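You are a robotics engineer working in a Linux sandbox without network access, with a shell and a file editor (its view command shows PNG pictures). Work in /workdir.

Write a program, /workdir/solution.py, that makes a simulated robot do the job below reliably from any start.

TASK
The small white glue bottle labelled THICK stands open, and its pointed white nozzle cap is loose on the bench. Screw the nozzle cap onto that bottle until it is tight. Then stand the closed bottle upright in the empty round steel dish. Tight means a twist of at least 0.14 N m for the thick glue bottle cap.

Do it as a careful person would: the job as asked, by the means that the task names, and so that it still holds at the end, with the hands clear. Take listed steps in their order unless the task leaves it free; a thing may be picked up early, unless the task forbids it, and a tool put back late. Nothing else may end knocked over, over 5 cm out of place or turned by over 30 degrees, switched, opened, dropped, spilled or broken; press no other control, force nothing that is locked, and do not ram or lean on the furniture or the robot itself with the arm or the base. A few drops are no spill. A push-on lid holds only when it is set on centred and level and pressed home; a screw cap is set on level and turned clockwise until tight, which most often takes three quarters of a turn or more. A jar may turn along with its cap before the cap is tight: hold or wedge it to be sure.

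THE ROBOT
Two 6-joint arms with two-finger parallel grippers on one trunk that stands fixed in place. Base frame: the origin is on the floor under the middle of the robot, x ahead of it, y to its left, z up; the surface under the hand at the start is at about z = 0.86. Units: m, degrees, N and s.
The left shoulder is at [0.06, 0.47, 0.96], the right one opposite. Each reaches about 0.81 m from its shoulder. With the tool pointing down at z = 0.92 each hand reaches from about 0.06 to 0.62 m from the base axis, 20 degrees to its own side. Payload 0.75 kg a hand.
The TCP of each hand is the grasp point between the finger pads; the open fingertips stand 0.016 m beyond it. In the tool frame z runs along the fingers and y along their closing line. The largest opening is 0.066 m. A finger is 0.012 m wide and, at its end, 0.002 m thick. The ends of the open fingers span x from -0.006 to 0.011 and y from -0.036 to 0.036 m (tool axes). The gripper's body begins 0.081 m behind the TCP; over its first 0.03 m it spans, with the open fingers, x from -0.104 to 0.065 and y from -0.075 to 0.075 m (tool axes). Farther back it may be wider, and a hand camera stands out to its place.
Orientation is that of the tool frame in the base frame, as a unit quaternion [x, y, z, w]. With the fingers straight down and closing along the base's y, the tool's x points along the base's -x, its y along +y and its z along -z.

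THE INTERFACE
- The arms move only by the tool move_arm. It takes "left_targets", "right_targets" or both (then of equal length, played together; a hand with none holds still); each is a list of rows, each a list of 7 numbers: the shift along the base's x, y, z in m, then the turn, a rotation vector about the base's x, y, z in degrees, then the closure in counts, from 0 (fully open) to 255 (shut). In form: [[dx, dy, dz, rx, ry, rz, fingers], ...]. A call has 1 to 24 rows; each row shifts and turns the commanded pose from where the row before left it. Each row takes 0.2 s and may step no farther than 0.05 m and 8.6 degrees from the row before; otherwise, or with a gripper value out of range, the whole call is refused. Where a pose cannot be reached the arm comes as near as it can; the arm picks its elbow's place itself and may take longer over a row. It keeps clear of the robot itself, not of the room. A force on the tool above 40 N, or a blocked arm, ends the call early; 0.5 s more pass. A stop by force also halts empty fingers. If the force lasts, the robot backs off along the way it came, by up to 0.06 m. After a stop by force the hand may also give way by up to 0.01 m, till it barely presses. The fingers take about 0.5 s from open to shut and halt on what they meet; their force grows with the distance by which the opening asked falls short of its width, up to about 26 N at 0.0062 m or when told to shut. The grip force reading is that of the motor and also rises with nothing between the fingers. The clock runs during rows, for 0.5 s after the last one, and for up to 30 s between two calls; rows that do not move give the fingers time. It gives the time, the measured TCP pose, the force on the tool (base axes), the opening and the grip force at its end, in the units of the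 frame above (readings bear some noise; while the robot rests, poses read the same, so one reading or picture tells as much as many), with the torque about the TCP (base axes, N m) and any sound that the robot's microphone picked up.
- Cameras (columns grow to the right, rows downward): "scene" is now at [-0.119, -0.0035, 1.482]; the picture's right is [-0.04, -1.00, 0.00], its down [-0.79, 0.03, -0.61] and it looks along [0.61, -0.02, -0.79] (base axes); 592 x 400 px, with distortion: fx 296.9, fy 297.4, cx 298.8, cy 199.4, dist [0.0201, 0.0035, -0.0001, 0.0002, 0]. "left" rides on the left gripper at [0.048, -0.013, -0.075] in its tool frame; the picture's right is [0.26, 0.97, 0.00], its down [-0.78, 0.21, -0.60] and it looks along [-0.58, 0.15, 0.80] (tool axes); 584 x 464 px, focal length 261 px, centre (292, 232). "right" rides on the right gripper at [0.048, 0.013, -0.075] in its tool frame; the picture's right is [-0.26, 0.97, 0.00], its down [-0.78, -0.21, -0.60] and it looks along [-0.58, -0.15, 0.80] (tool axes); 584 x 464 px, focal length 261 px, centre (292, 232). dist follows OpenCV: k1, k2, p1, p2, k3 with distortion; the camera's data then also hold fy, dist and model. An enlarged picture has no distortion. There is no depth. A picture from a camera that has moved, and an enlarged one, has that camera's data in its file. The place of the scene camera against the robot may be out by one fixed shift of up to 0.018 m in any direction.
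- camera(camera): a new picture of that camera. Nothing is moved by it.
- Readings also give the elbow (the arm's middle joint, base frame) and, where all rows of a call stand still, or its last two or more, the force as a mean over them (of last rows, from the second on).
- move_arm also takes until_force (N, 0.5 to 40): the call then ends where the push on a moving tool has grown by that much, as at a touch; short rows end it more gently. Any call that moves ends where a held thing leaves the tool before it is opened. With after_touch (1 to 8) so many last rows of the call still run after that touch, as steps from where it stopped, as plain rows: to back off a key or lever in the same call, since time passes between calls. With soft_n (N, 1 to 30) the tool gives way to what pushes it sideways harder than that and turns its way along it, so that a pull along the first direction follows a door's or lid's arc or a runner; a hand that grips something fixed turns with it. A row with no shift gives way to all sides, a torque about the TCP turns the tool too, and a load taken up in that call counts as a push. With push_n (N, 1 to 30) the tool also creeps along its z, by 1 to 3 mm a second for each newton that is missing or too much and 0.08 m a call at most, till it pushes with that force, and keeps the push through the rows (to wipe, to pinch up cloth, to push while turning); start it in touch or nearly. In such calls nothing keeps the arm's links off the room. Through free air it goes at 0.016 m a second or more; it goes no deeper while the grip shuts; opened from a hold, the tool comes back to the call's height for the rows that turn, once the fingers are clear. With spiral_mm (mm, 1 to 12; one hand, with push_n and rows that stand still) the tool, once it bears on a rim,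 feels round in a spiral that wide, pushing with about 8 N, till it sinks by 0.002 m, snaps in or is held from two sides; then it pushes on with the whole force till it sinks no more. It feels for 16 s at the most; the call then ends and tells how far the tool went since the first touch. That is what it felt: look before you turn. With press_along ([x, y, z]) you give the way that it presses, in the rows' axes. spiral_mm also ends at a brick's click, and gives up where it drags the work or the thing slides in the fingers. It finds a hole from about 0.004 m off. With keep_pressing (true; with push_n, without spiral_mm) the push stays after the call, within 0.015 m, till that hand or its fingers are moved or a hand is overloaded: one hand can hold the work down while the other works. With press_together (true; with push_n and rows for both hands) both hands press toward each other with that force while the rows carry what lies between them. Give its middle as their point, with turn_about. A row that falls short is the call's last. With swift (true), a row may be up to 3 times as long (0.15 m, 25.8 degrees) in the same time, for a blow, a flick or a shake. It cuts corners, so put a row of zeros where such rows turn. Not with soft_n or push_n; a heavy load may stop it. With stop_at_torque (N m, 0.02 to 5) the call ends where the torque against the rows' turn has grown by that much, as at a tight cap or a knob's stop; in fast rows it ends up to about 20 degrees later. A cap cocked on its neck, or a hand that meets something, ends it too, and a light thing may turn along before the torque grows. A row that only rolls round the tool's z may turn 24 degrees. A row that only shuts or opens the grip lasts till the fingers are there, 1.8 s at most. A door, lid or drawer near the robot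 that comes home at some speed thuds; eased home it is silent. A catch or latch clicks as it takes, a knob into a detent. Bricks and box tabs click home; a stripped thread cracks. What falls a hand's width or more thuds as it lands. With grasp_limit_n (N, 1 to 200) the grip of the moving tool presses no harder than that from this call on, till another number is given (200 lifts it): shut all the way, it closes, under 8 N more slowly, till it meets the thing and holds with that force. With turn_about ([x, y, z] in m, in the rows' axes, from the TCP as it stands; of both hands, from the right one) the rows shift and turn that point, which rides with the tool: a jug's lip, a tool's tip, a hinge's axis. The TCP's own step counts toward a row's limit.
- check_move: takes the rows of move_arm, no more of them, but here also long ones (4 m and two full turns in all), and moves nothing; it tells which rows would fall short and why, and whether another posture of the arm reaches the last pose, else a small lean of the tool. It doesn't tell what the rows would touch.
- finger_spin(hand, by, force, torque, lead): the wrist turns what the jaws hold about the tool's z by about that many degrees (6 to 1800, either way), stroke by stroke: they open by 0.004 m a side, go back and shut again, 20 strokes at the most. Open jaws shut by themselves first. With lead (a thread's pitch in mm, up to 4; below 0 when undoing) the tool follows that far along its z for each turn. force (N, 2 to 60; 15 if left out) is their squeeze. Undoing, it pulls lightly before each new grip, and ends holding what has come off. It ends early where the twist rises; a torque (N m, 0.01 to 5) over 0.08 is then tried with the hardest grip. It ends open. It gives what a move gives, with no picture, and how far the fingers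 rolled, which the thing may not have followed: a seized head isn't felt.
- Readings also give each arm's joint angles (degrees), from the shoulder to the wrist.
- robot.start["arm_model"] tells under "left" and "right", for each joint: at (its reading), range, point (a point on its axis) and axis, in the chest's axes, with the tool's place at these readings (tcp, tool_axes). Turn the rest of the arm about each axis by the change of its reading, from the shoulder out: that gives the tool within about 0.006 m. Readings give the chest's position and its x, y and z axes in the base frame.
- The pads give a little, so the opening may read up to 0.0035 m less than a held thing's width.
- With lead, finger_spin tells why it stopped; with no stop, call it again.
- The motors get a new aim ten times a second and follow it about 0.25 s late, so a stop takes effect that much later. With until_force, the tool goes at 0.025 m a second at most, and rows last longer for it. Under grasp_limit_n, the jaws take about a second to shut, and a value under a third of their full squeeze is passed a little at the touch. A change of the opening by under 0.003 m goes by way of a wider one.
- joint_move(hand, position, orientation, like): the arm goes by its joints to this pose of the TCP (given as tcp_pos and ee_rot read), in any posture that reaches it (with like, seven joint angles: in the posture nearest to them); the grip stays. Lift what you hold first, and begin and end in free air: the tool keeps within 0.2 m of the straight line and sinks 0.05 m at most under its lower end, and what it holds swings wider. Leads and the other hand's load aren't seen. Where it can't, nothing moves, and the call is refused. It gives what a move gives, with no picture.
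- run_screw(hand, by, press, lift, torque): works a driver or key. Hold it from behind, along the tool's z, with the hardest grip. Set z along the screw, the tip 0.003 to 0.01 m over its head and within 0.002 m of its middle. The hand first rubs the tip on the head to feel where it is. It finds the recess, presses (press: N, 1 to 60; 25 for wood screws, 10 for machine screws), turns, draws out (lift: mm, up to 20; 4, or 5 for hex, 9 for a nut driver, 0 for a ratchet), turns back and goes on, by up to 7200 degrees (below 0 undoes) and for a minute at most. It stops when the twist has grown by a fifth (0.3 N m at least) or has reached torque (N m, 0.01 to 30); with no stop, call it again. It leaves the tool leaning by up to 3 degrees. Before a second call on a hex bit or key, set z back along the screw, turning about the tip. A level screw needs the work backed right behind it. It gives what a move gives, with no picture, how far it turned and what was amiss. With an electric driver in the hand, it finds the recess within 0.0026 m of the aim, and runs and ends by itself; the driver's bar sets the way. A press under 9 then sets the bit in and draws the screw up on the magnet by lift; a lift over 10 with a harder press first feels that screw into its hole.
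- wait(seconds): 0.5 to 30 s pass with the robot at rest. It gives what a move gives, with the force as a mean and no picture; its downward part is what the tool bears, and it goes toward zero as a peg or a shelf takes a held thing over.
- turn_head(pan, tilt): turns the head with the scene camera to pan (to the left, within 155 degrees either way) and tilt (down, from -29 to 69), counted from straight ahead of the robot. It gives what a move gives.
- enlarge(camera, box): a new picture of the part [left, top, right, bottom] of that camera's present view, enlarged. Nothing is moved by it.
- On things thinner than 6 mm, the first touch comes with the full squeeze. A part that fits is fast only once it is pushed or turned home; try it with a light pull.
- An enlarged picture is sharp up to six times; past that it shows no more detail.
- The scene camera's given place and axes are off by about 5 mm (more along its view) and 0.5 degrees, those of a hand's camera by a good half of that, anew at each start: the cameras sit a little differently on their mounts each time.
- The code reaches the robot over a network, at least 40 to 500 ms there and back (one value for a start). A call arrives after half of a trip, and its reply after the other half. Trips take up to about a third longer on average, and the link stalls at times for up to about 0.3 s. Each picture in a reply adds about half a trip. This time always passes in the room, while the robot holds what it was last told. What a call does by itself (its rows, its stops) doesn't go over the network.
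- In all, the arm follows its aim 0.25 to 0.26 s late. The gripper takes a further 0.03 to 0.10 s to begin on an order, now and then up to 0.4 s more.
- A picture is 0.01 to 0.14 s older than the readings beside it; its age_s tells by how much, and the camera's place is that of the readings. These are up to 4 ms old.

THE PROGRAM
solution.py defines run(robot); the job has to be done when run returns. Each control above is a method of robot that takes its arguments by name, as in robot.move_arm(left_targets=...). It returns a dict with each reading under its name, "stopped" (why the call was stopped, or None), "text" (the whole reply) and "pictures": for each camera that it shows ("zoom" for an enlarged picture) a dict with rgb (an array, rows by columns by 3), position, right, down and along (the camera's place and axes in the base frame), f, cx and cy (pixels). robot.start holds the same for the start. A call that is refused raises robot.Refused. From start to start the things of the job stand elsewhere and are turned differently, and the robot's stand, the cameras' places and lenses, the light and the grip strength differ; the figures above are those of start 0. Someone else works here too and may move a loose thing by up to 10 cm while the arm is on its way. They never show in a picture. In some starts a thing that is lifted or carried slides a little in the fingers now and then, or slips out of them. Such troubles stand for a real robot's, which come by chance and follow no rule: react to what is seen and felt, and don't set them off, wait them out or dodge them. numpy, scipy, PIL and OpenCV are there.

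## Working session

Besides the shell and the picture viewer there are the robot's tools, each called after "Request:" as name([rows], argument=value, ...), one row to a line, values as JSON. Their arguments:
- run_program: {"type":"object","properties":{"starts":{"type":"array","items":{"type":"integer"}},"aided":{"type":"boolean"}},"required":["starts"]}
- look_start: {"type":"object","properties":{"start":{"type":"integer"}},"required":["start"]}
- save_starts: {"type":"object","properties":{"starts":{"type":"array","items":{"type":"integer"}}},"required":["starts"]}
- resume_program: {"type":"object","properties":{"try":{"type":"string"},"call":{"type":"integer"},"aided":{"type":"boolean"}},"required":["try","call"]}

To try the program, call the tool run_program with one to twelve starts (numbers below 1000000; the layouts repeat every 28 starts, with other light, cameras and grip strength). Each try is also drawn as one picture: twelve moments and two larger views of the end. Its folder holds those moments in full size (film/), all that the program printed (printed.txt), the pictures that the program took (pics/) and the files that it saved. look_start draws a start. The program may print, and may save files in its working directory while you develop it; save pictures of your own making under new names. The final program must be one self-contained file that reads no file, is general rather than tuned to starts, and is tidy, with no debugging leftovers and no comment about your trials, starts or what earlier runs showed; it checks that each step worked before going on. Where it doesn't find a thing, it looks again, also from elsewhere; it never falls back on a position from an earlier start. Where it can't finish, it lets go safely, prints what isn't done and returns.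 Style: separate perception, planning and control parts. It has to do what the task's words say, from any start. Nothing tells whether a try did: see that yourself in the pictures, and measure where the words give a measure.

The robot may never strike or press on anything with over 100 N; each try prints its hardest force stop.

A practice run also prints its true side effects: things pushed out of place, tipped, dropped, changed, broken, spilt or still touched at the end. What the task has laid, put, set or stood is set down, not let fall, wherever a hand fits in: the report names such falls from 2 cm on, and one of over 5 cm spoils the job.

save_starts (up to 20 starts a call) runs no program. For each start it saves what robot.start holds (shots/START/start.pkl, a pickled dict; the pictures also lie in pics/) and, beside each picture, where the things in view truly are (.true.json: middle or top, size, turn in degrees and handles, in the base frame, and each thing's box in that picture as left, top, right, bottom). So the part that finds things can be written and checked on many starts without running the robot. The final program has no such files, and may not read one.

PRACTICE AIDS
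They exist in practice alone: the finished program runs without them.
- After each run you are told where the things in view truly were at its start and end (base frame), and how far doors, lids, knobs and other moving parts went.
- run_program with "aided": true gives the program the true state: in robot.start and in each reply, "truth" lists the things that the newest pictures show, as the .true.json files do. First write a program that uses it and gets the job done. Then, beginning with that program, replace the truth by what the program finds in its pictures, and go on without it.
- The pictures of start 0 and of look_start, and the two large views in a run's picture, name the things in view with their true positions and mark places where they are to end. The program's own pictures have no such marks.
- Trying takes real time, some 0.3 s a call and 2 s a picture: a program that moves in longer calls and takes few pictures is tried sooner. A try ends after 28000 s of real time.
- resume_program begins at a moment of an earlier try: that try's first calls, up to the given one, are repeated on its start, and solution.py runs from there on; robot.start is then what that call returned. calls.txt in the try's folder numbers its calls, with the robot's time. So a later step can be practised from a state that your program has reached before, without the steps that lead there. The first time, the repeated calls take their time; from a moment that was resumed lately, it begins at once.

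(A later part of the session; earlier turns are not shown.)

```bash
cd /workdir && cat src/a_geo.py
```

```text
"""Screw the nozzle cap onto the glue bottle, then stand the closed bottle in the steel dish."""
from dataclasses import dataclass, replace
from itertools import chain as chained, product

import cv2
import numpy as np
from scipy.spatial import ConvexHull
from scipy.spatial.transform import Rotation

UP = np.array([0.0, 0.0, 1.0])
BENCH_Z = 0.86
FULL_OPENING = 0.066


class Failure(Exception):
    """A step did not work."""


# ======================================================================================
# Geometry
# ======================================================================================

def unit(v):
    return v / np.linalg.norm(v)


def skew(v):
    return np.array([[0, -v[2], v[1]], [v[2], 0, -v[0]], [-v[1], v[0], 0]])


def turn(vector):
    """Rotation matrix of a rotation vector in radians."""
    angle = np.linalg.norm(vector)
    if angle < 1e-12:
        return np.eye(3)
    k = skew(np.asarray(vector) / angle)
    return np.eye(3) + np.sin(angle) * k + (1 - np.cos(angle)) * k @ k


def turn_vector(matrix):
    return Rotation.from_matrix(matrix).as_rotvec()


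def yaw(degrees):
    return turn(np.radians(degrees) * UP)


def angle_between(a, b):
    return np.degrees(np.arctan2(np.linalg.norm(np.cross(a, b)), a @ b))


def turn_onto(a, b):
    """The shortest rotation that takes direction a to direction b."""
    normal = np.cross(a, b)
    return turn(normal / (np.linalg.norm(normal) + 1e-12) * np.radians(angle_between(a, b)))


def frame_about(axis, toward):
    """Axes with z along `axis` and x as near to `toward` as can be."""
    x = toward - axis * (toward @ axis)
    x = unit(x if np.linalg.norm(x) > 1e-9 else np.cross(axis, [0.3, 0.5, 0.8]))
    return np.column_stack([x, np.cross(axis, x), axis])


def tool_axes(heading, pitch):
    """Fingers along `heading`, `pitch` degrees below level, closing level, camera underneath."""
    h, p = np.radians([heading, pitch])
    z = np.array([np.cos(h) * np.cos(p), np.sin(h) * np.cos(p), -np.sin(p)])
    y = np.array([-np.sin(h), np.cos(h), 0.0])
    return np.column_stack([np.cross(y, z), y, z])


def on_bench(point, height=0.0):
    return np.array([point[0], point[1], BENCH_Z + height])


def level_distance(a, b):
    return float(np.hypot(a[0] - b[0], a[1] - b[1]))


class Chain:
    """Kinematics of one arm, from the robot's own arm model."""

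    def __init__(self, model, chest):
        self.index = [i for i, axis in enumerate(model["axis"]) if np.linalg.norm(axis) > 0.5]
        self.zero = np.radians(model["at"])[self.index]
        self.axes = np.array([unit(np.array(model["axis"][i])) for i in self.index])
        self.points = np.array(model["point"])[self.index] + chest
        self.limits = np.radians(model["range"])[self.index]
        self.tcp = np.array(model["tcp"]) + chest
        self.tool = Rotation.from_matrix(np.array(model["tool_axes"]).T).as_matrix()
        self.shoulder = self.points[1]
        links = np.diff([*self.points[[1, 2, 4]], self.tcp], axis=0)
        self.upper_arm, self.forearm, self.hand_length = np.linalg.norm(links, axis=1)
        self.crank = np.arctan2(np.cross(UP, links[0]) @ self.axes[1], links[0][2]) - self.zero[1]
        self.mirror = np.sign(self.axes[0][2])

    def forward(self, q):
        """TCP position, tool axes and the Jacobian at the TCP."""
        rot, shift, axes, points = np.eye(3), np.zeros(3), [], []
        for axis, point, angle in zip(self.axes, self.points, q - self.zero):
            axes.append(rot @ axis)
            points.append(rot @ point + shift)
            rot = rot @ turn(axis * angle)
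            shift = points[-1] - rot @ point
        tcp = rot @ self.tcp + shift
        return tcp, rot @ self.tool, np.vstack([np.cross(axes, tcp - points).T, np.transpose(axes)])

    def inverse(self, position, axes, seed):
        """Joint angles near `seed` for a pose, and the error that is left (m)."""
        q, weight = np.array(seed), np.repeat([1.0, 0.2], 3)
        for _ in range(40):
            p, r, jacobian = self.forward(q)
            error = weight * np.r_[position - p, turn_vector(axes @ r.T)]
            if np.linalg.norm(error) < 1e-5:
                break
            jacobian = weight[:, None] * jacobian
            step = jacobian.T @ np.linalg.solve(jacobian @ jacobian.T + 2e-5 * np.eye(6), error)
            q = np.clip(q + step / max(1.0, np.abs(step).max() / 0.4), *self.limits.T)
        return q, float(np.linalg.norm(error))

    def posture(self, position, axes):
        """Joint angles for a pose with the elbow up and the wrist bent forward, or None."""
        wrist = position - self.hand_length * axes[:, 2] - self.shoulder
        a, b, c = self.upper_arm, self.forearm, np.linalg.norm(wrist)
        if not 0.1 < c < a + b:
            return None
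        heading, lean = np.arctan2(wrist[1], wrist[0]), np.arccos(wrist[2] / c)
        shoulder = lean - np.arccos((a * a + c * c - b * b) / (2 * a * c)) - self.crank
        lean += np.arccos((b * b + c * c - a * a) / (2 * b * c))
        m = (turn(heading * UP) @ turn([0, lean, 0])).T @ axes
        roll, bend, spin = np.arctan2(m[1, 2], m[0, 2]), np.arccos(min(m[2, 2], 1)), np.arctan2(m[2, 1], -m[2, 0])
        return np.array([self.mirror * heading, shoulder, lean - shoulder, self.mirror * roll, bend,
                         self.mirror * spin])


class Solid:
    """A solid of revolution. The profile lists (radius, height, drawn) in mm from the foot up;
    a drawn ring shows as a line even inside the outline."""

    def __init__(self, name, profile, anchor):
        profile = np.array(profile, float)
        self.name, self.anchor = name, anchor
        self.r, self.z, self.drawn = profile[:, 0] / 1000, profile[:, 1] / 1000, profile[:, 2] > 0
        self.height, self.radius = self.z.max(), self.r.max()
        self.size = max(self.height, 2 * self.radius)
        section = cv2.fillPoly(np.zeros((1000, 1000), np.uint8), [np.int32(profile[:, :2] * 10) + [0, 2]], 1)
        self._section = cv2.erode(section, np.ones((3, 3), np.uint8)) > 0

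    def _hides(self, points, eye):
        rays = eye - points
        rays /= np.linalg.norm(rays, axis=1)[:, None]
        steps = np.r_[np.linspace(0.0005, 0.01, 12), np.linspace(0.012, 0.07, 24)]
        x, y, z = (points[:, None] + steps[None, :, None] * rays[:, None]).T * 10000
        row, column = np.clip([z + 2.5, np.hypot(x, y) + 0.5], 0, 999).astype(int)
        return self._section[row, column].any(axis=0)

    def hull(self, pose):
        """Points round the solid."""
        frame = frame_about(pose.axis, UP)
        ring = np.array([frame @ yaw(a)[:, 0] for a in range(0, 360, 45)])
        return np.vstack([pose.at(z) + r * ring for r, z in zip(self.r, self.z) if r > 0])

    def edges(self, foot, axis, eye, step=0.0008):
        """Points and tangents of the lines that an eye sees."""
        frame = frame_about(axis, eye - foot)
        e = (eye - foot) @ frame
        dr, dz = np.diff(self.r), np.diff(self.z)
        points, tangents = [], []
        for i, (r, z) in enumerate(zip(self.r[:-1], self.z[:-1])):
            cos = (r + dr[i] / dz[i] * (e[2] - z)) / max(e[0], 1e-6) if dz[i] > 1e-5 else 1.0
            if abs(cos) < 1:
                seen = np.hypot(dr[i], dz[i]) * e[0] / np.hypot(e[0], e[2] - z)
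                count = max(1, round(seen / step))
                t = (np.arange(count)[:, None] + 0.5) / count
                for sin in np.sqrt(1 - cos * cos) * np.array([1, -1]):
                    along = np.array([dr[i] * cos, dr[i] * sin, dz[i]])
                    points.append([r * cos, r * sin, z] + t * along)
                    tangents.append(np.tile(unit(along), (count, 1)))
            if i > 0:
                count = max(8, int(2 * np.pi * r / step))
                a = (np.arange(count) + 0.5) * 2 * np.pi / count
                below, above = (dz[k] * (e[0] * np.cos(a) - r) > dr[k] * (e[2] - z) for k in (i - 1, i))
                convex = dr[i - 1] * dz[i] - dz[i - 1] * dr[i] > 1e-12
                a = a[((below != above) & convex) | (below & above & self.drawn[i])]
                points.append(np.c_[r * np.cos(a), r * np.sin(a), np.full(len(a), z)])
                tangents.append(np.c_[-np.sin(a), np.cos(a), 0 * a])
        points, tangents = np.vstack(points), np.vstack(tangents)
        shown = ~self._hides(points, e)
        return foot + points[shown] @ frame.T, tangents[shown] @ frame.T


BODY_PROFILE = [(0, 0, 0), (13.2, 0, 0), (15.45, 2.35, 0), (15.45, 15.4, 1), (15.45, 41.8, 0),
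                (14.0, 45.9, 0), (6.21, 48.4, 1)]
CAP_PROFILE = [(8.88, 0, 0), (8.74, 14.69, 1), (4.02, 14.69, 1), (2.82, 26, 0), (2.22, 41.53, 0),
               (1.67, 42.64, 0), (0, 42.64, 0)]
BOTTLE = Solid("bottle", BODY_PROFILE + [(6.21, 57.5, 1), (4.9, 57.5, 1), (0, 57.5, 0)], 0.04)
CAP = Solid("cap", [(0, 0, 0)] + CAP_PROFILE, 0.015)
BODY = Solid("body", BODY_PROFILE + [(0, 48.4, 0)], 0.03)
CAP_SEAT = 0.0494
CLOSED = Solid("closed bottle", BODY_PROFILE + [(r, z + 1000 * CAP_SEAT, drawn)
                                                for r, z, drawn in [(6.21, 0, 0)] + CAP_PROFILE], 0.045)
DISH = Solid("dish", [(0, 0, 0), (30.5, 0, 0), (43.5, 17.2, 1), (41.3, 19.5, 1), (29.5, 3, 1), (0, 3, 0)], 0.015)


@dataclass
class Pose:
    """Where a solid is: the middle of its foot, and its axis."""
    foot: np.ndarray
    axis: np.ndarray

    def at(self, height):
        return self.foot + height * self.axis

    def out_of(self, origin, axes):
        return Pose(origin + axes @ self.foot, axes @ self.axis)

    def within(self, origin, axes):
        return Pose((self.foot - origin) @ axes, self.axis @ axes)

    @property
    def tilt(self):
        return angle_between(self.axis, UP)

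    @property
    def upright(self):
        return self.tilt < 30


def resting(solid, spot, axis=UP):
    """The pose of a solid that stands on a spot or, with a level axis, lies across it."""
    if axis[2] > 0.8:
        return Pose(spot, UP)
    return Pose(spot + solid.radius * UP - solid.anchor * axis, axis)


# One finger in the tool's axes (mm), with y counted from half the opening.
FINGER_LINES = np.array([[(7.5, -0.13, 15.4), (-1.48, -0.18, 15.29)],
                         [(-1.48, -0.18, 15.29), (-9.89, 2.14, -8.03)],
                         [(7.73, 0.69, 17.99), (12.97, 11.95, -8.03)]]) / 1000
FINGER_HULL = np.array([(-1.5, 0, 15.4), (9.7, 0, 15.4), (-1.5, 1.5, 15.4), (9.0, 1.8, 15.4),
                        (-23, 5, -45), (21, 4, -45), (-23, 28, -45), (21, 28, -45)]) / 1000
PAD_MIDDLE = np.array([0.004, 0, 0.008])


def box_points(low, high):
    """Points that fill a box given in mm."""
    ticks = [np.linspace(a, b, int(np.ceil((b - a) / 20)) + 1) for a, b in zip(low, high)]
    return np.stack(np.meshgrid(*ticks), axis=-1).reshape(-1, 3) / 1000


FINGER_POINTS = np.vstack([FINGER_HULL[:4] + t * (FINGER_HULL[4:] - FINGER_HULL[:4]) for t in np.linspace(0, 1.5, 7)])
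GRIPPER_POINTS = np.vstack([box_points((-35, -75, -125), (30, 75, -81)),
                            box_points((-104, -22, -125), (-50, 22, -85)),
                            box_points((41, -25, -94), (65, 25, -70))])


def on_both_fingers(points, opening):
    return [(points + [0, opening / 2, 0]) * [1, side, 1] for side in (1, -1)]
```

```bash
cd /workdir && cat src/b_perc.py
```

```text
# ======================================================================================
# Perception: fitting shapes to pictures
# ======================================================================================

class View:
    """An undistorted picture with the pose of its camera."""

    def __init__(self, picture, eye=None, axes=None):
        self.image = picture["rgb"].astype(np.float32)
        self.size = np.array(self.image.shape[1::-1])
        self.f = float(picture["f"])
        self.centre = np.array([picture["cx"], picture["cy"]]) - 0.5
        self.eye, self.axes = (eye, axes) if eye is not None else camera_pose(picture)
        self.screens = []
        self._slopes = {}

    def project(self, points):
        local = (points - self.eye) @ self.axes
        return self.centre + self.f * local[..., :2] / np.maximum(local[..., 2:], 1e-3)

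    def sample(self, pixels, image=None):
        pixels = pixels.astype(np.float32)
        return cv2.remap(self.image if image is None else image, pixels[..., 0], pixels[..., 1],
                         cv2.INTER_LINEAR, borderMode=cv2.BORDER_REPLICATE)

    def shows(self, points):
        """Which points lie in the picture and not behind a screen (a convex hull)."""
        pixels = self.project(points)
        shown = ((pixels > 2) & (pixels < self.size - 3)).all(axis=1)
        for planes in self.screens:
            at_eye = planes[:, :3] @ self.eye + planes[:, 3] - 0.0005
            rate = (points - self.eye) @ planes[:, :3].T
            crossing = -at_eye / np.where(np.abs(rate) < 1e-12, 1e-12, rate)
            enter = np.where(rate < 0, crossing, 0).max(axis=1)
            leave = np.where(rate >= 0, crossing, 1).min(axis=1)
            shown &= enter > np.minimum(leave, 1)
        return shown

    def normals(self, points, tangents):
        pixels = self.project(points)
        along = self.project(points + 1e-4 * tangents) - pixels
        along /= np.linalg.norm(along, axis=1)[:, None] + 1e-12
        return pixels, np.c_[along[:, 1], -along[:, 0]]

    def motion_rows(self, points, normals, pivot):
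        """How far each point moves along its normal (px) per shift and per turn about a pivot."""
        local = (points - self.eye) @ self.axes
        depth = local[:, 2:]
        rate = self.f * np.c_[normals / depth, -(normals * local[:, :2]).sum(axis=1)[:, None] / depth ** 2]
        rate = rate @ self.axes.T
        return np.c_[rate, np.cross(points - pivot, rate)]

    def nearest_edges(self, pixels, normals, reach):
        """Distance along each normal to the likeliest edge, and a weight for its strength."""
        offsets = np.arange(-reach - 1, reach + 1.01, 0.5)
        line = pixels[:, None] + offsets[None, :, None] * normals[:, None]
        aside = np.c_[-normals[:, 1], normals[:, 0]][:, None]
        colour = sum(self.sample(line + s * aside) for s in (-1.5, 0, 1.5)) / 3
        ahead, behind, offsets = colour[:, 4:], colour[:, :-4], offsets[2:-2]
        change = (ahead - behind) / (cv2.blur((ahead + behind) / 2, (9, 1)) + 12)
        strength = np.hypot(change.mean(axis=2), 1.5 * (change[..., 2] - change[..., 0]))
        left, mid, right = strength[:, :-2], strength[:, 1:-1], strength[:, 2:]
        offsets = offsets[1:-1]
        merit = np.sqrt(mid) * np.exp(-0.5 * (offsets / (0.8 * reach)) ** 2) * ((mid >= left) & (mid > right))
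        best = np.arange(len(pixels)), merit.argmax(axis=1)
        found = merit[best] > 0
        fine = 0.25 * (left[best] - right[best]) / np.minimum(left[best] - 2 * mid[best] + right[best], -1e-6)
        return offsets[best[1]] + fine * found, np.clip((mid[best] - 0.03) / 0.12, 0, 1) * found

    def line_match(self, pixels, normals, blur):
        """For each row of pixels, how well edges across the normals run through them (-1 to 1)."""
        if blur not in self._slopes:
            soft = cv2.GaussianBlur(self.image, (0, 0), blur)
            level = cv2.GaussianBlur(self.image, (0, 0), blur + 2) + 12
            slopes = [cv2.Sobel(soft, cv2.CV_32F, *d) * (blur * 2.5 / 8) / level for d in ((1, 0), (0, 1))]
            self._slopes[blur] = np.dstack([c for s in slopes
                                            for c in (s.mean(axis=2), 1.5 * (s[..., 2] - s[..., 0]))])
        g = self.sample(pixels, self._slopes[blur])
        nx, ny = normals.astype(np.float32).T
        across = (g[..., 0] * nx + g[..., 2] * ny) ** 2 + (g[..., 1] * nx + g[..., 3] * ny) ** 2
        total = (g ** 2).sum(axis=-1)
        return ((2 * across - total) / (total + 0.12 ** 2)).mean(axis=-1)


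def camera_pose(picture):
    axes = np.column_stack([picture["right"], picture["down"], picture["along"]])
    return np.array(picture["position"], float), Rotation.from_matrix(axes).as_matrix()


def zoom_box(lens, eye, axes, point, radius):
    """The part of a camera's picture that shows a ball round a point."""
    height, width = lens["rgb"].shape[:2]
    local = (point - eye) @ axes
    depth = max(local[2], 0.02)
    share = np.clip(2 * lens["f"] * radius * np.linalg.norm(local) / depth ** 2 / height, 1 / 6, 1)
    half = share * np.array([width, height]) / 2
    middle = np.clip([lens["cx"], lens["cy"]] + lens["f"] * local[:2] / depth, half, [width, height] - half)
    return [int(round(v)) for v in (*(middle - half), *(middle + half))]


def best_shift(view, points, tangents, shifts, blur):
    """The shift with which a set of lines matches the picture best, and that match."""
    pixels, normals = view.normals(points, tangents)
    middle = points.mean(axis=0)
    moved = view.project(middle + shifts) - view.project(middle)
    match = np.concatenate([view.line_match(pixels + moved[i:i + 5000, None], normals, blur)
                            for i in range(0, len(moved), 5000)])
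    return float(match.max()), shifts[match.argmax()]


def coarse_shift(view, lines_at, middle, span, depth, blur=2.5):
    """Search across and along the line of sight; lines_at(shift) gives the lines to match."""
    distance = np.linalg.norm(middle - view.eye)
    frame = frame_about(unit(middle - view.eye), view.axes[:, 0])
    steps = np.arange(-span, span, 1.5 * blur * distance / view.f)
    across = np.stack(np.meshgrid(steps, steps), axis=-1).reshape(-1, 2) @ frame[:, :2].T
    layers = int(depth / distance / 0.04)
    results = [(-1.0, np.zeros(3))]
    for deeper in np.outer(np.arange(-layers, layers + 1) * 0.04 * distance, frame[:, 2]):
        points, tangents = lines_at(deeper)
        if len(points) >= 10:
            match, shift = best_shift(view, points, tangents, across, blur)
            results.append((match, deeper + shift))
    return max(results, key=lambda result: result[0])[1]


def robust_step(rows, offsets, weights, reach, prior, wanted):
    """The motion that brings lines onto their edges, with stray edges weighed down."""
    step = np.zeros(rows.shape[1])
    for i in range(6):
        scale = max(0.5, 0.5 * reach * 0.75 ** i)
        w = weights / (1 + ((offsets - rows @ step) / scale) ** 2) ** 2 / (4 * scale ** 2)
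        step = np.linalg.solve(rows.T @ (w[:, None] * rows) + np.diag(prior),
                               rows.T @ (w * offsets) + prior * wanted)
    return step, float(np.mean(np.sqrt(weights) * (np.abs(offsets - rows @ step) < 1.2)))


def visible_edges(view, solid, pose, step=0.0008):
    """Points and tangents of a solid's lines in a view, and what share of all its lines they are."""
    points, tangents = solid.edges(pose.foot, pose.axis, view.eye, step)
    shown = view.shows(points)
    return points[shown], tangents[shown], shown.mean()


def refine_pose(view, solid, pose, reaches=(12, 10, 8, 6, 4, 3, 3, 2, 2), tilt_sd=0.1):
    """Fit a solid's pose to the picture; also gives the share of its lines that lie on edges."""
    first_axis, quality = pose.axis, 0.0
    for reach in reaches:
        points, tangents, share = visible_edges(view, solid, pose)
        if share < 0.3:
            return pose, 0.0
        pixels, normals = view.normals(points, tangents)
        offsets, weights = view.nearest_edges(pixels, normals, reach)
        middle = pose.at(solid.anchor)
        step, quality = robust_step(view.motion_rows(points, normals, middle), offsets, weights, reach,
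                                    np.repeat([1e3, tilt_sd ** -2], 3),
                                    np.r_[0, 0, 0, np.cross(pose.axis, first_axis)])
        axis = unit(turn(step[3:]) @ pose.axis)
        pose = Pose(middle + step[:3] - solid.anchor * axis, axis)
    return pose, quality


def fit_pose(view, solid, guess, span, depth):
    """Find a solid within `span` across and `depth` along the line of sight from a guess."""
    shift = coarse_shift(view, lambda s: visible_edges(view, solid, Pose(guess.foot + s, guess.axis), 0.002)[:2],
                         guess.at(solid.anchor), span, depth)
    return refine_pose(view, solid, Pose(guess.foot + shift, guess.axis))


def fit_fingertips(view, opening):
    """In a view given in the tool's axes: how far the fingers seem shifted, and the fit's quality."""
    lines = np.vstack(on_both_fingers(FINGER_LINES, opening))
    t = np.linspace(0.06, 0.94, 14)[:, None]
    points = np.vstack([a + t * (b - a) for a, b in lines])
    tangents = np.repeat([unit(b - a) for a, b in lines], len(t), axis=0)
    shift = coarse_shift(view, lambda s: (points + s, tangents), points.mean(axis=0), 0.011, 0.012)
    quality = 0.0
    for reach in (8, 6, 4, 3, 2):
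        pixels, normals = view.normals(points + shift, tangents)
        offsets, weights = view.nearest_edges(pixels, normals, reach)
        rows = view.motion_rows(points + shift, normals, view.eye)[:, :3]
        step, quality = robust_step(rows, offsets, weights * view.shows(points + shift), reach,
                                    np.full(3, 1e3), np.zeros(3))
        shift = shift + step
    return shift, quality


# ======================================================================================
# Perception: calibration of the arms against things that stand on the bench
# ======================================================================================

class ArmModel:
    """Turns read joint angles into true poses: the joints' offsets and the camera's seat."""

    PRIOR_SD = np.r_[np.radians([1.5, 0.7, 0.7, 4, 1.5, 4]), [0.003] * 3, np.radians([0.3] * 3)]

    def __init__(self, side, start):
        self.chain = Chain(start["arm_model"][side], np.array(start["chest position"]))
        mirror = 1 if side == "left" else -1
        self.seat_axes = frame_about(unit(np.array([-0.577, 0.1527 * mirror, 0.8023])),
                                     np.array([0.256 * mirror, 0.9667, 0.0]))
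        eye, view_axes = camera_pose(start["pictures"][side])
        self.seat = (eye - start[side + "_tcp_pos"]) @ view_axes @ self.seat_axes.T
        self.errors = np.zeros(12)
        self.finger_shift = None

    @property
    def offsets(self):
        return self.errors[:6]

    def camera_in_tool(self):
        return self.seat + self.errors[6:9], turn(self.errors[9:]) @ self.seat_axes

    def camera(self, q):
        position, axes, _ = self.chain.forward(q + self.offsets)
        eye, view_axes = self.camera_in_tool()
        return position + axes @ eye, axes @ view_axes

    def joints_of(self, picture, seed):
        """The joint readings at the moment of a hand camera's picture."""
        eye, view_axes = camera_pose(picture)
        axes = view_axes @ self.seat_axes.T
        return self.chain.inverse(eye - axes @ self.seat, axes, seed)[0]


@dataclass
class Sighting:
    """An upright solid as one hand's camera saw it; sightings with one mark are of one place."""
    model: ArmModel
    q: np.ndarray
    solid: Solid
    pose: Pose
    mark: int


@dataclass
class Ray:
    """The scene camera's line of sight to a point at some height above a mark."""
    eye: np.ndarray
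    direction: np.ndarray
    height: float
    mark: int


class Calibration:
    """Least squares over all that was seen, for both arms' errors, the bench's height, the scene
    camera's shift and the marks: places on the bench where something was seen to rest."""

    RISE, SCENE, MARKS = 24, 25, 28

    def __init__(self, models):
        self.models, self.sightings, self.rays, self.marks = list(models), [], [], []
        self.rise, self.scene_shift, self.cost = 0.0, np.zeros(3), 0.0

    def place(self, mark, height=0.0):
        return on_bench(self.marks[mark], self.rise + height)

    def _place_rows(self, mark, columns):
        rows = np.zeros((3, columns))
        rows[0, self.MARKS + 2 * mark] = rows[1, self.MARKS + 2 * mark + 1] = rows[2, self.RISE] = 1
        return rows

    def _sighting_rows(self, sighting, columns):
        model, solid = sighting.model, sighting.solid
        tcp, axes, jacobian = model.chain.forward(sighting.q + model.offsets)
        eye, view_axes = model.camera(sighting.q)
        pose = sighting.pose.out_of(eye, view_axes)
        point = pose.at(solid.anchor)
        rows = np.vstack([-self._place_rows(sighting.mark, columns), np.zeros((2, columns))])
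        arm = 12 * self.models.index(model)
        rows[:3, arm:arm + 12] = np.c_[jacobian[:3] - skew(point - tcp) @ jacobian[3:], axes,
                                       -skew(point - eye) @ axes]
        rows[3:, arm:arm + 12] = (-skew(pose.axis) @ np.c_[jacobian[3:], np.zeros((3, 3)), axes])[:2]
        error = np.r_[point - self.place(sighting.mark, solid.anchor), pose.axis[:2]]
        distance = np.linalg.norm(point - eye)
        sd = np.array([0.0003, 0.0003, 0.0004 + 0.0005 * distance ** 2 / solid.height])
        weight = np.zeros((5, 5))
        weight[:3, :3] = frame_about(unit(point - eye), UP).T / sd[:, None]
        weight[3:, 3:] = np.eye(2) / (0.002 + 0.0012 * distance / solid.height)
        return weight @ rows, weight @ error

    def _ray_rows(self, ray, columns):
        weight = frame_about(ray.direction, UP).T[:2] / 0.003
        rows = self._place_rows(ray.mark, columns) - np.eye(3, columns, self.SCENE)
        return weight @ rows, weight @ (self.place(ray.mark, ray.height) - ray.eye - self.scene_shift)

    def _prior_rows(self, columns):
        sd = np.r_[ArmModel.PRIOR_SD, ArmModel.PRIOR_SD, 0.002, [0.01] * 3]
        values = np.r_[self.models[0].errors, self.models[1].errors, self.rise, self.scene_shift]
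        rows, errors = [np.eye(len(sd), columns) / sd[:, None]], [values / sd]
        for i, model in enumerate(self.models):
            if model.finger_shift is not None:
                block = np.zeros((3, columns))
                block[:, 12 * i + 6:12 * i + 12] = np.c_[np.eye(3), -skew(PAD_MIDDLE - model.seat)]
                rows.append(block / 0.0003)
                errors.append((block[:, :len(values)] @ values + model.finger_shift) / 0.0003)
        return rows, errors

    def solve(self):
        columns = self.MARKS + 2 * len(self.marks)
        for _ in range(6):
            rows, errors = self._prior_rows(columns)
            self.cost = float(sum(e @ e for e in errors))
            for block, error in ([self._sighting_rows(s, columns) for s in self.sightings]
                                 + [self._ray_rows(ray, columns) for ray in self.rays]):
                self.cost += float(error @ error)
                damping = (1 + (error / 4) ** 2) ** -0.25
                rows.append(block * damping[:, None])
                errors.append(error * damping)
            step = -np.linalg.lstsq(np.vstack(rows), np.concatenate(errors), rcond=None)[0]
            for i, model in enumerate(self.models):
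                model.errors = model.errors + step[12 * i:12 * i + 12]
            self.rise = self.rise + step[self.RISE]
            self.scene_shift = self.scene_shift + step[self.SCENE:self.MARKS]
            self.marks = [mark + shift for mark, shift in zip(self.marks, step[self.MARKS:].reshape(-1, 2))]

    def add_ray(self, eye, point):
        """A new mark under a point that the scene camera sees from `eye`."""
        self.marks.append(point[:2])
        self.rays.append(Ray(eye - self.scene_shift, unit(point - eye), point[2] - BENCH_Z, len(self.marks) - 1))
        return len(self.marks) - 1

    def add_sighting(self, model, q, solid, pose, mark):
        """Take in a sighting (pose in the camera's axes) and give its mark: `mark` if the thing
        can still be at that place, a new one if it has moved, None if it isn't upright on the bench."""
        before = self.marks, self.rise, self.scene_shift, self.cost, [m.errors for m in self.models]
        for candidate in ([] if mark is None else [mark]) + [len(self.marks)]:
            if candidate == len(self.marks):
                self.marks = self.marks + [pose.out_of(*model.camera(q)).at(solid.anchor)[:2]]
            self.sightings.append(Sighting(model, q, solid, pose, candidate))
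            self.solve()
            if self.cost - before[3] < 45:
                return candidate
            self.sightings.pop()
            self.marks, self.rise, self.scene_shift, self.cost, errors = before
            for arm, error in zip(self.models, errors):
                arm.errors = error
        return None

    def knows(self, model):
        return any(sighting.model is model for sighting in self.sightings)
```

```bash
cd /workdir && cat src/b_scene.py
```

```text
# ======================================================================================
# Perception: the things on the bench
# ======================================================================================

def ruddiness(colours):
    """High on wood, near zero on white, steel and black."""
    return (colours[..., 0] - colours[..., 2]) / (colours[..., 0] + colours[..., 2] + 20)


def bench_grid(xs, ys):
    return np.stack(np.meshgrid(xs, ys, [BENCH_Z], indexing="ij"), axis=-1)[:, :, 0]


def find_strip(view):
    """The front and the back edge (x) of the bare wooden strip of the bench."""
    xs = np.arange(0.1, 0.8, 0.003)
    colours = np.median(view.sample(view.project(bench_grid(xs, np.arange(-0.3, 0.3, 0.01)))), axis=1)
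    redness = colours[:, 0] - colours[:, 2]
    count, labels = cv2.connectedComponents(np.uint8(redness > 0.45 * np.percentile(redness, 85))[None])
    if count < 2:
        raise Failure("the bench is not in view")
    return xs[labels[0] == 1 + np.bincount(labels[0])[1:].argmax()][[0, -1]]


def pale_patches(view, front, back):
    """Middle and radius of each patch on or by the strip that is paler than the wood."""
    strip = bench_grid(np.arange(front, back, 0.01), np.arange(-1, 1, 0.01)).reshape(-1, 3)
    strip = strip[view.shows(strip)]
    if len(strip) < 20:
        return []
    wood = np.median(view.sample(view.project(strip)[None])[0], axis=0)
    image = cv2.GaussianBlur(view.image, (0, 0), 1.0)
    pale = (ruddiness(image) < 0.62 * ruddiness(wood)) & (image[..., 2] > 0.95 * wood[2])
    pale = cv2.morphologyEx(np.uint8(pale), cv2.MORPH_CLOSE, np.ones((9, 9), np.uint8))
    patches = []
    for left, top, width, height, area in cv2.connectedComponentsWithStats(pale)[2][1:]:
        ray = view.axes @ np.r_[([left + width / 2, top + height / 2] - view.centre) / view.f, 1]
        middle = view.eye + ray * (BENCH_Z + 0.02 - view.eye[2]) / min(ray[2], -0.01)
        pixel = np.linalg.norm(middle - view.eye) / view.f
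        if area * pixel ** 2 > 0.006 ** 2 and front - 0.03 < middle[0] < back + 0.12:
            patches.append((on_bench(middle), min(0.6 * max(width, height) * pixel, 0.1)))
    return patches


@dataclass
class Find:
    """A solid at rest on a spot of the bench, and how well it matches a view."""
    match: float
    view: View
    solid: Solid
    spot: np.ndarray
    axis: np.ndarray


def search_bench(view, solid, spot, axes, span, blur):
    """The best match for a solid that rests within `span` of a spot, along one of the axes."""
    steps = np.arange(-span, span, 1.2 * blur * np.linalg.norm(spot - view.eye) / view.f)
    shifts = bench_grid(steps, steps).reshape(-1, 3) - BENCH_Z * UP
    best = Find(-1.0, view, solid, spot, axes[0])
    for axis in axes:
        points, tangents, share = visible_edges(view, solid, resting(solid, spot, axis), solid.size / 30)
        if share > 0.8:
            match, shift = best_shift(view, points, tangents, shifts, blur)
            if match > best.match:
                best = Find(match, view, solid, spot + shift, axis)
    return best


def find_resting(view, solid, spot, span, upright):
    """Search round a spot for a standing or a lying solid, first coarsely, then finely."""
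    def axes(middle, degrees):
        return [UP] if upright else [yaw(d) @ middle for d in degrees]

    rough = search_bench(view, solid, spot, axes(np.array([1.0, 0, 0]), range(0, 360, 12)), span, 2.2)
    return search_bench(view, solid, rough.spot, axes(rough.axis, range(-8, 9, 2)), 0.005, 1.3)


@dataclass
class Thing:
    """One of the job's things; while it rests where it was seen, it has a mark of the calibration."""
    solid: Solid
    pose: Pose
    mark: int = None

    @property
    def spot(self):
        return on_bench(self.pose.at(self.solid.anchor))


class World:
    """The bench and the things on it, as the cameras have shown them."""

    SHAPES = {"dish": [DISH], "bottle": [BOTTLE, CLOSED], "cap": [CAP]}
    FOUND, FITTED = 0.5, 0.5

    def __init__(self, robot, hands):
        self.robot, self.hands = robot, hands
        self.lenses = dict(robot.start["pictures"])
        self.calibration = Calibration(hand.model for hand in hands)
        self.things, self.edge_marks = {}, []

    @property
    def strip(self):
        return [self.calibration.place(mark)[0] for mark in self.edge_marks]

    @property
    def closed(self):
        return "bottle" in self.things and self.things["bottle"].solid is CLOSED

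    @property
    def missing(self):
        return [name for name in self.SHAPES if name not in self.things and not (name == "cap" and self.closed)]

    def _enlarge(self, camera, eye, axes, point, radius):
        box = zoom_box(self.lenses[camera], eye, axes, point, radius)
        return self.robot.enlarge(camera=camera, box=box)["pictures"]["zoom"]

    def _scene_pose(self):
        eye, axes = camera_pose(self.lenses["scene"])
        return eye + self.calibration.scene_shift, axes

    def scene_view(self, point, radius):
        return View(self._enlarge("scene", *self._scene_pose(), point, radius), *self._scene_pose())

    def hand_view(self, hand, point, radius):
        """A hand camera's view round a point, and the joint readings when it was taken."""
        picture = self._enlarge(hand.side, *hand.model.camera(hand.q), point, radius)
        q = hand.model.joints_of(picture, hand.q)
        view = View(picture, *hand.model.camera(q))
        for other in self.hands:
            position, axes = other.pose
            view.screens += [ConvexHull(position + finger @ axes.T).equations
                             for finger in on_both_fingers(FINGER_HULL, other.width)]
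        return view, q

    def read_scene(self):
        """Take a whole scene picture, as is needed after each turn of the head."""
        self.lenses["scene"] = self.robot.camera(camera="scene")["pictures"]["scene"]
        if not self.edge_marks:
            view = View(self.lenses["scene"], *self._scene_pose())
            self.edge_marks = [self.calibration.add_ray(view.eye, on_bench([x, 0])) for x in find_strip(view)]

    def measure_fingers(self, hand, opening):
        """Find where a hand's camera sits against its empty fingers."""
        model = hand.model
        picture = self._enlarge(hand.side, model.seat, model.seat_axes, PAD_MIDDLE, 0.033)
        shift, quality = fit_fingertips(View(picture, model.seat, model.seat_axes), opening)
        if quality > self.FITTED:
            model.finger_shift = shift
            self.calibration.solve()

    def _best_find(self, views, solids, upright):
        finds = [find_resting(view, solid, spot, radius + 0.015, upright)
                 for view in views for spot, radius in pale_patches(view, *self.strip) for solid in solids]
        return max((find for find in finds if find.match > self.FOUND), key=lambda find: find.match, default=None)

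    def _settle(self, thing, find, from_scene):
        thing.pose = resting(find.solid, find.spot, find.axis)
        thing.mark = self.calibration.add_ray(find.view.eye, thing.pose.at(find.solid.anchor)) if from_scene else None
        return thing

    def search(self, views, from_scene):
        """Look for the things that are still missing, standing or else lying."""
        for name, solids in self.SHAPES.items():
            if name in self.missing:
                find = self._best_find(views, solids, True)
                if find is None and name != "dish":
                    find = self._best_find(views, solids, False)
                if find is not None:
                    self.things[name] = self._settle(Thing(find.solid, None), find, from_scene)

    def has_moved(self, thing):
        """Whether the scene camera shows a thing at another place; if so, that place is taken over."""
        find = self._best_find([self.scene_view(thing.spot, 0.14)], [thing.solid], thing.pose.upright)
        moved = find is not None and level_distance(find.spot, thing.spot) > 0.012
        if moved:
            self._settle(thing, find, True)
        return moved

    def fit(self, hand, solid, guess, spans):
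        """A solid's pose near a guess as a hand's camera sees it, and the joint readings then."""
        for span in spans:
            view, q = self.hand_view(hand, guess.at(solid.height / 2), solid.size / 2 + span)
            if hand.load is not None and hand.load.solid is not solid:
                view.screens.append(ConvexHull(hand.load.solid.hull(hand.load.pose.out_of(*hand.pose))).equations)
            pose, quality = fit_pose(view, solid, guess, span, min(span, 0.03))
            if quality > self.FITTED:
                return pose, q
        raise Failure(f"the {hand.side} camera does not show the {solid.name} where it should be")

    def sight(self, hand, thing):
        """Measure a resting thing with a hand's camera; if it stands, this also calibrates the arm."""
        spans = (0.015, 0.05) if self.calibration.knows(hand.model) else (0.05, 0.07)
        thing.pose, q = self.fit(hand, thing.solid, thing.pose, spans)
        if thing.pose.upright:
            seen = thing.pose.within(*hand.model.camera(q))
            thing.mark = self.calibration.add_sighting(hand.model, q, thing.solid, seen, thing.mark)
        else:
            thing.mark = None
        for other in self.things.values():
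            if other.mark is not None:
                other.pose = resting(other.solid, self.calibration.place(other.mark), other.pose.axis)

    def sight_load(self, hand, spans=(0.006, 0.02)):
        """Measure anew how a hand holds its load."""
        pose, q = self.fit(hand, hand.load.solid, hand.load.pose.out_of(*hand.pose), spans)
        hand.load.pose = pose.within(*hand.chain.forward(q + hand.model.offsets)[:2])
```

```bash
cd /workdir && cat src/c_plan.py src/d_ctrl.py
```

```text
# ======================================================================================
# Planning
# ======================================================================================

@dataclass
class Grip:
    """Where the fingers take a thing: the point at `height` on its axis comes to `spot` in the tool."""
    height: float
    spot: np.ndarray
    width: float
    force: float
    standoff: float

    @property
    def opening(self):
        return self.width + 0.025


HARDEST = 200
CAP_GRIP = Grip(0.0085, np.array([0.0005, 0, 0.0095]), 0.0177, HARDEST, 0.08)
TOP_GRIP = replace(CAP_GRIP, height=CAP_GRIP.height + CAP_SEAT + 0.001)
BODY_GRIP = Grip(0.033, np.array([0.004, 0, 0.004]), 0.031, 16, 0.1)
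COUNTER_GRIP = Grip(0.022, np.array([0.004, 0, -0.003]), 0.031, HARDEST, 0.11)


@dataclass
class Stance:
    """How a hand stands to a thing: at slant 0 the fingers point along `side`, square to the thing's
    axis, and at slant 90 along the axis toward the foot. Ease runs from 0 (barely possible) to 1."""
    hand: "Hand"
    grip: Grip
    side: np.ndarray
    slant: float
    ease: float = 0.0

    def tool_pose(self, pose, back=0.0):
        axes = frame_about(pose.axis, self.side) @ tool_axes(0, self.slant)
        return pose.at(self.grip.height) - axes @ (self.grip.spot + back * UP), axes


@dataclass
class Load:
    """What a hand holds: its pose is in the tool's axes."""
    solid: Solid
    pose: Pose
    stance: Stance
    width: float

    def tool_pose(self, stance, goal):
        """The pose of the tool, close to a stance, that puts the load at a goal."""
        axes = stance.tool_pose(goal)[1]
        axes = turn_onto(axes @ self.pose.axis, goal.axis) @ axes
        return goal.at(stance.grip.height) - axes @ self.pose.at(stance.grip.height), axes


def comfort(chain, q):
    """How far a posture is from a stretched elbow, a straight wrist and the joints' limits (1: far)."""
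    if q is None:
        return -1.0
    to_limit = np.degrees(min((q - chain.limits[:, 0]).min(), (chain.limits[:, 1] - q).min()))
    return min(1.0, (np.degrees(q[2]) - 20) / 40, (np.degrees(q[4]) - 10) / 30, to_limit / 15)


def joint_line(start, end):
    """Postures from one to another, a small step apart."""
    count = int(np.ceil(max(np.max(np.abs(end - start) / np.radians([2.5, 2.5, 3, 6, 6, 7])), 1)))
    return [start + (end - start) * (i + 1) / count for i in range(count)]


class Planner:
    """Chooses stances, places and routes that the arms can reach and that touch nothing."""

    # All that lies behind the wooden strip is taken for a wall of this height.
    WALL_HEIGHT = 0.125
    EASY, POSSIBLE = 0.7, 0.25
    STANDING_SLANTS = (90, 75, 60, 45)
    ERECTING_SLANTS = (45, 40, 50, 135, 130, 140)

    def __init__(self, world):
        self.world = world

    def obstacles(self, apart_from=None):
        """The resting things as (spot, radius, top), but for those that cover a spot."""
        cylinders = []
        for thing in self.world.things.values():
            radius, height = ((thing.solid.radius, thing.solid.height) if thing.pose.upright
                              else (0.65 * thing.solid.height, 2 * thing.solid.radius))
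            if apart_from is None or level_distance(thing.spot, apart_from) > radius:
                cylinders.append((thing.spot, radius, BENCH_Z + height))
        return cylinders

    def clearance(self, points, obstacles):
        x, y, z = points.T
        gaps = [np.maximum(self.world.strip[1] - x, z - BENCH_Z - self.WALL_HEIGHT)]
        gaps += [np.maximum(np.hypot(x - spot[0], y - spot[1]) - radius, z - top) for spot, radius, top in obstacles]
        return float(np.min(gaps))

    def ease(self, stance, pose):
        """How easily a hand comes up to a thing in a stance, and how little its wrist must twist."""
        chain, obstacles = stance.hand.chain, self.obstacles(pose.at(stance.grip.height))
        fingers = np.vstack(on_both_fingers(FINGER_POINTS, stance.grip.opening))
        ease = 1.0
        for back in (0.0, stance.grip.standoff):
            position, axes = stance.tool_pose(pose, back)
            q = chain.posture(position, axes)
            ease = min(ease, comfort(chain, q))
            if ease < 0:
                return ease
            body = position + GRIPPER_POINTS @ axes.T
            gap = min(self.clearance(np.vstack([body, position + fingers @ axes.T]), obstacles),
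                      1.5 * (body[:, 2].min() - BENCH_Z))
            ease = min(ease, gap / 0.025)
        return ease - 0.02 * (abs(q[3]) + 0.5 * abs(q[5]))

    def best_stance(self, hand, grip, slant, pose):
        sides = [yaw(d)[:, 0] for d in range(0, 360, 15)] if pose.upright else [UP, -UP]
        stances = [Stance(hand, grip, side, slant) for side in sides]
        for stance in stances:
            stance.ease = self.ease(stance, pose)
        return max(stances, key=lambda stance: stance.ease)

    def free_spots(self, thing=None):
        """Spots well inside the strip with room for a hand round them."""
        front, back = self.world.strip
        spots = bench_grid(np.arange(front + 0.09, back - 0.06, 0.02), np.arange(-0.36, 0.37, 0.02)).reshape(-1, 3)
        others = [other for other in self.world.things.values() if other is not thing]
        return [spot for spot in spots
                if all(level_distance(spot, other.spot) > other.solid.size / 2 + 0.055 for other in others)]

    def capping_stance(self, hand, spot):
        """The stance for setting the cap on a bottle, with the wrist wound back; its ease is that of the whole turn."""
        neck, grip = Pose(spot + BOTTLE.height * UP, UP), replace(CAP_GRIP, standoff=0.025)
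        stances = [Stance(hand, grip, yaw(hand.bearing(spot) + d)[:, 0], 90) for d in (90, 30, -30, -90)]
        return replace(stances[0], ease=min(self.ease(stance, neck) for stance in stances))

    def working_spots(self, hand, thing):
        """Free spots for a thing: first those where a hand can cap a bottle with ease, the nearest first."""
        def cost(spot):
            return (max(0.85 - self.capping_stance(hand, spot).ease, 0) + level_distance(spot, hand.chain.shoulder) / 2
                    + level_distance(spot, thing.spot) + abs(spot[0] - np.mean(self.world.strip)) / 2)

        return sorted((spot for spot in self.free_spots(thing) if level_distance(spot, thing.spot) > 0.03), key=cost)

    def erectable_poses(self, hands, thing, spots):
        """Lying poses on some spots from which a hand can stand a thing up."""
        grip = CAP_GRIP if thing.solid is CAP else BODY_GRIP
        for spot, degrees in product(spots, range(0, 360, 30)):
            pose = resting(thing.solid, spot, yaw(degrees)[:, 0])
            if any(self.best_stance(hand, grip, slant, pose).ease > 0.5
                   for hand, slant in product(hands, self.ERECTING_SLANTS)):
                yield pose

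    def transfer(self, hands, thing, goals):
        """The stance in which to take a thing, and the first of the goals that it is easy to bring it to."""
        grip = CAP_GRIP if thing.solid is CAP else BODY_GRIP
        goals = iter(goals)
        first = next(goals, None)
        if first is None:
            return None
        slants = self.STANDING_SLANTS if thing.pose.upright else self.ERECTING_SLANTS if first.upright else (0, 180)
        takes = [self.best_stance(hand, grip, slant, thing.pose) for hand in hands for slant in slants]
        takes = [take for take in takes if take.ease > self.POSSIBLE]
        enough = min(self.EASY, max((take.ease for take in takes), default=1) - 0.05)
        best_ease, best = self.POSSIBLE, None
        for goal in chained([first], goals) if takes else ():
            for take in takes:
                ease = min(take.ease, self.best_stance(take.hand, grip, take.slant, goal).ease)
                if ease > best_ease + 0.02:
                    best_ease, best = ease, (take, goal)
            if best_ease >= enough:
                break
        return best

    def twisting_stances(self, turner, holder):
        """Where to hold the bottle aslant in the air, so that one hand turns the cap and the other holds the body."""
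        middle = np.mean(self.world.strip)
        options = []
        for x, y, heading, pitch in product((middle, middle - 0.03), (0.03, 0.0, -0.03), (70, 60), (55, 50)):
            axis = -tool_axes(heading, pitch)[:, 2]
            pose = Pose(np.array([x, y, BENCH_Z + 0.105]) - 0.068 * axis, axis)
            hold = Stance(holder, COUNTER_GRIP, np.array([0, -axis[2], axis[1]]), 0)
            turning = Stance(turner, replace(TOP_GRIP, standoff=0.0), UP, 90)
            q = turner.chain.posture(*turning.tool_pose(pose))
            if q is not None:
                turning.side = turn(axis * (np.radians(155) + q[5])) @ UP
                ease = min(self.ease(hold, pose), self.ease(turning, pose))
                options.append((ease - 2 * (middle - x), pose, turning, hold))
        ease, *plan = max(options, key=lambda option: option[0], default=(0,))
        if ease < self.POSSIBLE:
            raise Failure("the hands cannot meet over the bench")
        return plan

    def route(self, hand, position, axes):
        """True joint angles to a pose: up, across at the lowest level that is clear, and down."""
        chain, (start, start_axes) = hand.chain, hand.pose
        here, there = hand.q + hand.model.offsets, chain.posture(position, axes)
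        if comfort(chain, there) < -0.2:
            raise Failure(f"a place is out of the {hand.side} hand's reach")
        points = np.vstack([GRIPPER_POINTS, *on_both_fingers(FINGER_POINTS, hand.width)]
                           + ([hand.load.solid.hull(hand.load.pose)] if hand.load else []))
        obstacles, wanted = self.obstacles(), 0.02 if hand.load else 0.035

        def raised(q, point, point_axes, level):
            higher = chain.posture(np.r_[point[:2], level], point_axes) if level > point[2] else None
            return higher if comfort(chain, higher) > 0 else q

        def gap(q):
            tcp, tool, _ = chain.forward(q)
            cloud = tcp + points @ tool.T
            return min(self.clearance(cloud, obstacles), cloud[:, 2].min() - BENCH_Z)

        up, over, best_gap, best = here, there, 0.003, None
        for level in np.arange(min(start[2], position[2]), BENCH_Z + 0.3, 0.012):
            up, over = raised(up, start, start_axes, level), raised(over, position, axes, level)
            least = min(gap(q) for q in [up] + joint_line(up, over))
            if least > best_gap + 0.002:
                best_gap, best = least, [here, up, over, there]
            if best_gap >= wanted:
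                break
        if best is None:
            raise Failure(f"the {hand.side} hand has no clear way")
        return [q for a, b in zip(best, best[1:]) if a is not b for q in joint_line(a, b)]


# ======================================================================================
# Control: the arms
# ======================================================================================

class Hand:
    """One arm, moved in true (calibrated) poses, with the joints' stiction allowed for."""

    # How far each joint's command runs ahead of the joint before it moves.
    DEAD_BAND = np.radians([0.14, 1.0, 0.25, 0.22, 0.25, 0.22])
    # Fine moves use the joints that stick least: the waist, the elbow and the wrist's bend.
    NIMBLE = np.array([1.0, 0.1, 1.0, 0.05, 1.0, 0.0])

    def __init__(self, robot, side, hands):
        self.robot, self.side, self.hands = robot, side, hands
        self.model = ArmModel(side, robot.start)
        self.chain = self.model.chain
        self.slack, self.closure, self.load = np.zeros(6), 0, None
        self.read(robot.start)

    def read(self, reply):
        value = {key[len(self.side) + 1:]: v for key, v in reply.items() if key.startswith(self.side + "_")}
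        axes = Rotation.from_quat(value["ee_rot"]).as_matrix()
        self.q = self.chain.inverse(np.array(value["tcp_pos"]), axes,
                                    np.radians(value["joint angles"])[self.chain.index])[0]
        self.width = value["width"]
        self.twist = -float(np.array(value["moment"]) @ axes[:, 2])

    @property
    def pose(self):
        return self.chain.forward(self.q + self.model.offsets)[:2]

    @property
    def holding(self):
        return self.load is not None and self.width > 0.5 * self.load.width

    def point(self, spot):
        """Where a spot given in the tool's axes is."""
        position, axes = self.pose
        return position + axes @ spot

    def bearing(self, point):
        """Heading from the shoulder to a point, in degrees."""
        dx, dy = point[:2] - self.chain.shoulder[:2]
        return np.degrees(np.arctan2(dy, dx))

    def call(self, control, **arguments):
        try:
            reply = getattr(self.robot, control)(**arguments)
        except self.robot.Refused as refusal:
            raise Failure(f"the robot refused a call: {refusal}")
        for hand in self.hands:
            hand.read(reply)
        if self.load is not None and not self.holding:
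            raise Failure(f"the {self.load.solid.name} slipped out of the {self.side} hand")
        if reply["stopped"]:
            self.slack = np.zeros(6)
            raise Failure(f"the {self.side} arm was stopped: {reply['stopped']}")

    def play(self, steps, rest=1, **options):
        """Play shifts and turns (m, degrees), cut into rows that are allowed, then rest for some rows."""
        rows = []
        for step in steps:
            count = int(np.ceil(max(np.linalg.norm(step[:3]) / 0.045, np.linalg.norm(step[3:]) / 8.3, 1)))
            rows += [[*map(float, step / count), self.closure]] * count
        rows += [[0.0] * 6 + [self.closure]] * rest
        for i in range(0, len(rows), 24):
            self.call("move_arm", **{self.side + "_targets": rows[i:i + 24]}, **options)

    def _step(self, before, after):
        (p0, r0, _), (p1, r1, _) = self.chain.forward(before), self.chain.forward(after)
        return np.r_[p1 - p0, np.degrees(turn_vector(r1 @ r0.T))]

    def follow(self, path):
        """Go through a list of true joint angles."""
        q, command, steps = self.q, self.q + self.DEAD_BAND * self.slack, []
        for target in np.array(path) - self.model.offsets:
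            self.slack = np.where(np.abs(target - q) > 0.0005, np.sign(target - q), self.slack)
            steps.append(self._step(command, target + self.DEAD_BAND * self.slack))
            q, command = target, target + self.DEAD_BAND * self.slack
        self.play(steps)

    def move(self, position, axes):
        """Go straight to a pose; a second go makes up for what the arm fell short."""
        for _ in range(2):
            start, start_axes = self.pose
            rotation = turn_vector(axes @ start_axes.T)
            count = int(np.ceil(max(np.linalg.norm(position - start) / 0.012, np.linalg.norm(rotation) / 0.08, 1)))
            q, path = self.q + self.model.offsets, []
            for t in np.arange(1, count + 1) / count:
                q, error = self.chain.inverse(start + t * (position - start), turn(t * rotation) @ start_axes, q)
                if error > 0.004:
                    raise Failure(f"a pose is out of the {self.side} hand's reach")
                path.append(q)
            self.follow(path)
            if np.linalg.norm(self.pose[0] - position) < 0.007:
                return

    def _nimble_step(self, q, spot, shift):
        _, axes, jacobian = self.chain.forward(q)
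        rate = (jacobian[:3] - skew(axes @ spot) @ jacobian[3:]) * self.NIMBLE
        return self.NIMBLE * (rate.T @ np.linalg.solve(rate @ rate.T + 1e-5 * np.eye(3), shift))

    def poise(self, position, axes, spot, height):
        """Go to where nudges that lower a spot of the tool by `height` end in a pose."""
        q = self.chain.inverse(position, axes, self.q + self.model.offsets)[0]
        self.move(*self.chain.forward(q + self._nimble_step(q, spot, height * UP))[:2])

    def nudge(self, spot, shift):
        """Shift a spot of the tool a little."""
        before = self.q
        self.play([self._step(before, before + self._nimble_step(before + self.model.offsets, spot, shift))])
        self.slack = np.where(np.abs(self.q - before) > 0.001, np.sign(self.q - before), self.slack)

    def home_in(self, spot, target, tolerance=0.0012):
        """Nudge a spot of the tool onto a target."""
        for _ in range(8):
            error = target - self.point(spot)
            if np.linalg.norm(error) < tolerance:
                return
            self.nudge(spot, 0.8 * error)
        if np.linalg.norm(target - self.point(spot)) > 0.004:
            raise Failure(f"the {self.side} hand is held up short of its aim")

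    def lower(self, spot, target, beyond):
        """Nudge a spot of the tool down over a target, till it is `beyond` under it or bears on something."""
        heights = []
        for _ in range(30):
            error = target - self.point(spot)
            heights.append(-error[2])
            stalled = len(heights) > 4 and heights[-5] - heights[-1] < 0.001
            if heights[-1] < -beyond or (stalled and heights[-1] < 0.005):
                break
            self.nudge(spot, np.r_[0.7 * error[:2], -0.002])
        return heights[-1]

    def roll(self, degrees, step=8.0, **options):
        """Roll the tool about its own z; positive is clockwise, seen from the wrist."""
        count = int(np.ceil(abs(degrees) / step))
        self.play([np.r_[0, 0, 0, self.chain.forward(self.q)[1][:, 2] * degrees / count]] * count, **options)
        self.slack[5] = np.sign(degrees) * self.chain.mirror

    def open(self, opening):
        self.load, self.closure = None, int(round(255 * (1 - opening / FULL_OPENING)))
        self.play([], rest=4)

    def shut(self, grip):
        """Shut the fingers; they must stop at the width of the thing."""
        self.closure = 255
        self.play([], rest=8, grasp_limit_n=grip.force)
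        if not grip.width - 0.008 < self.width < grip.width + 0.003:
            raise Failure(f"the {self.side} hand's fingers stopped at {1000 * self.width:.0f} mm")

    def mean_twist(self, count):
        """The twist that resists a clockwise roll, as a mean over some readings."""
        readings = [self.twist]
        while len(readings) < count:
            self.call("wait", seconds=0.5)
            readings.append(self.twist)
        return float(np.mean(readings))
```

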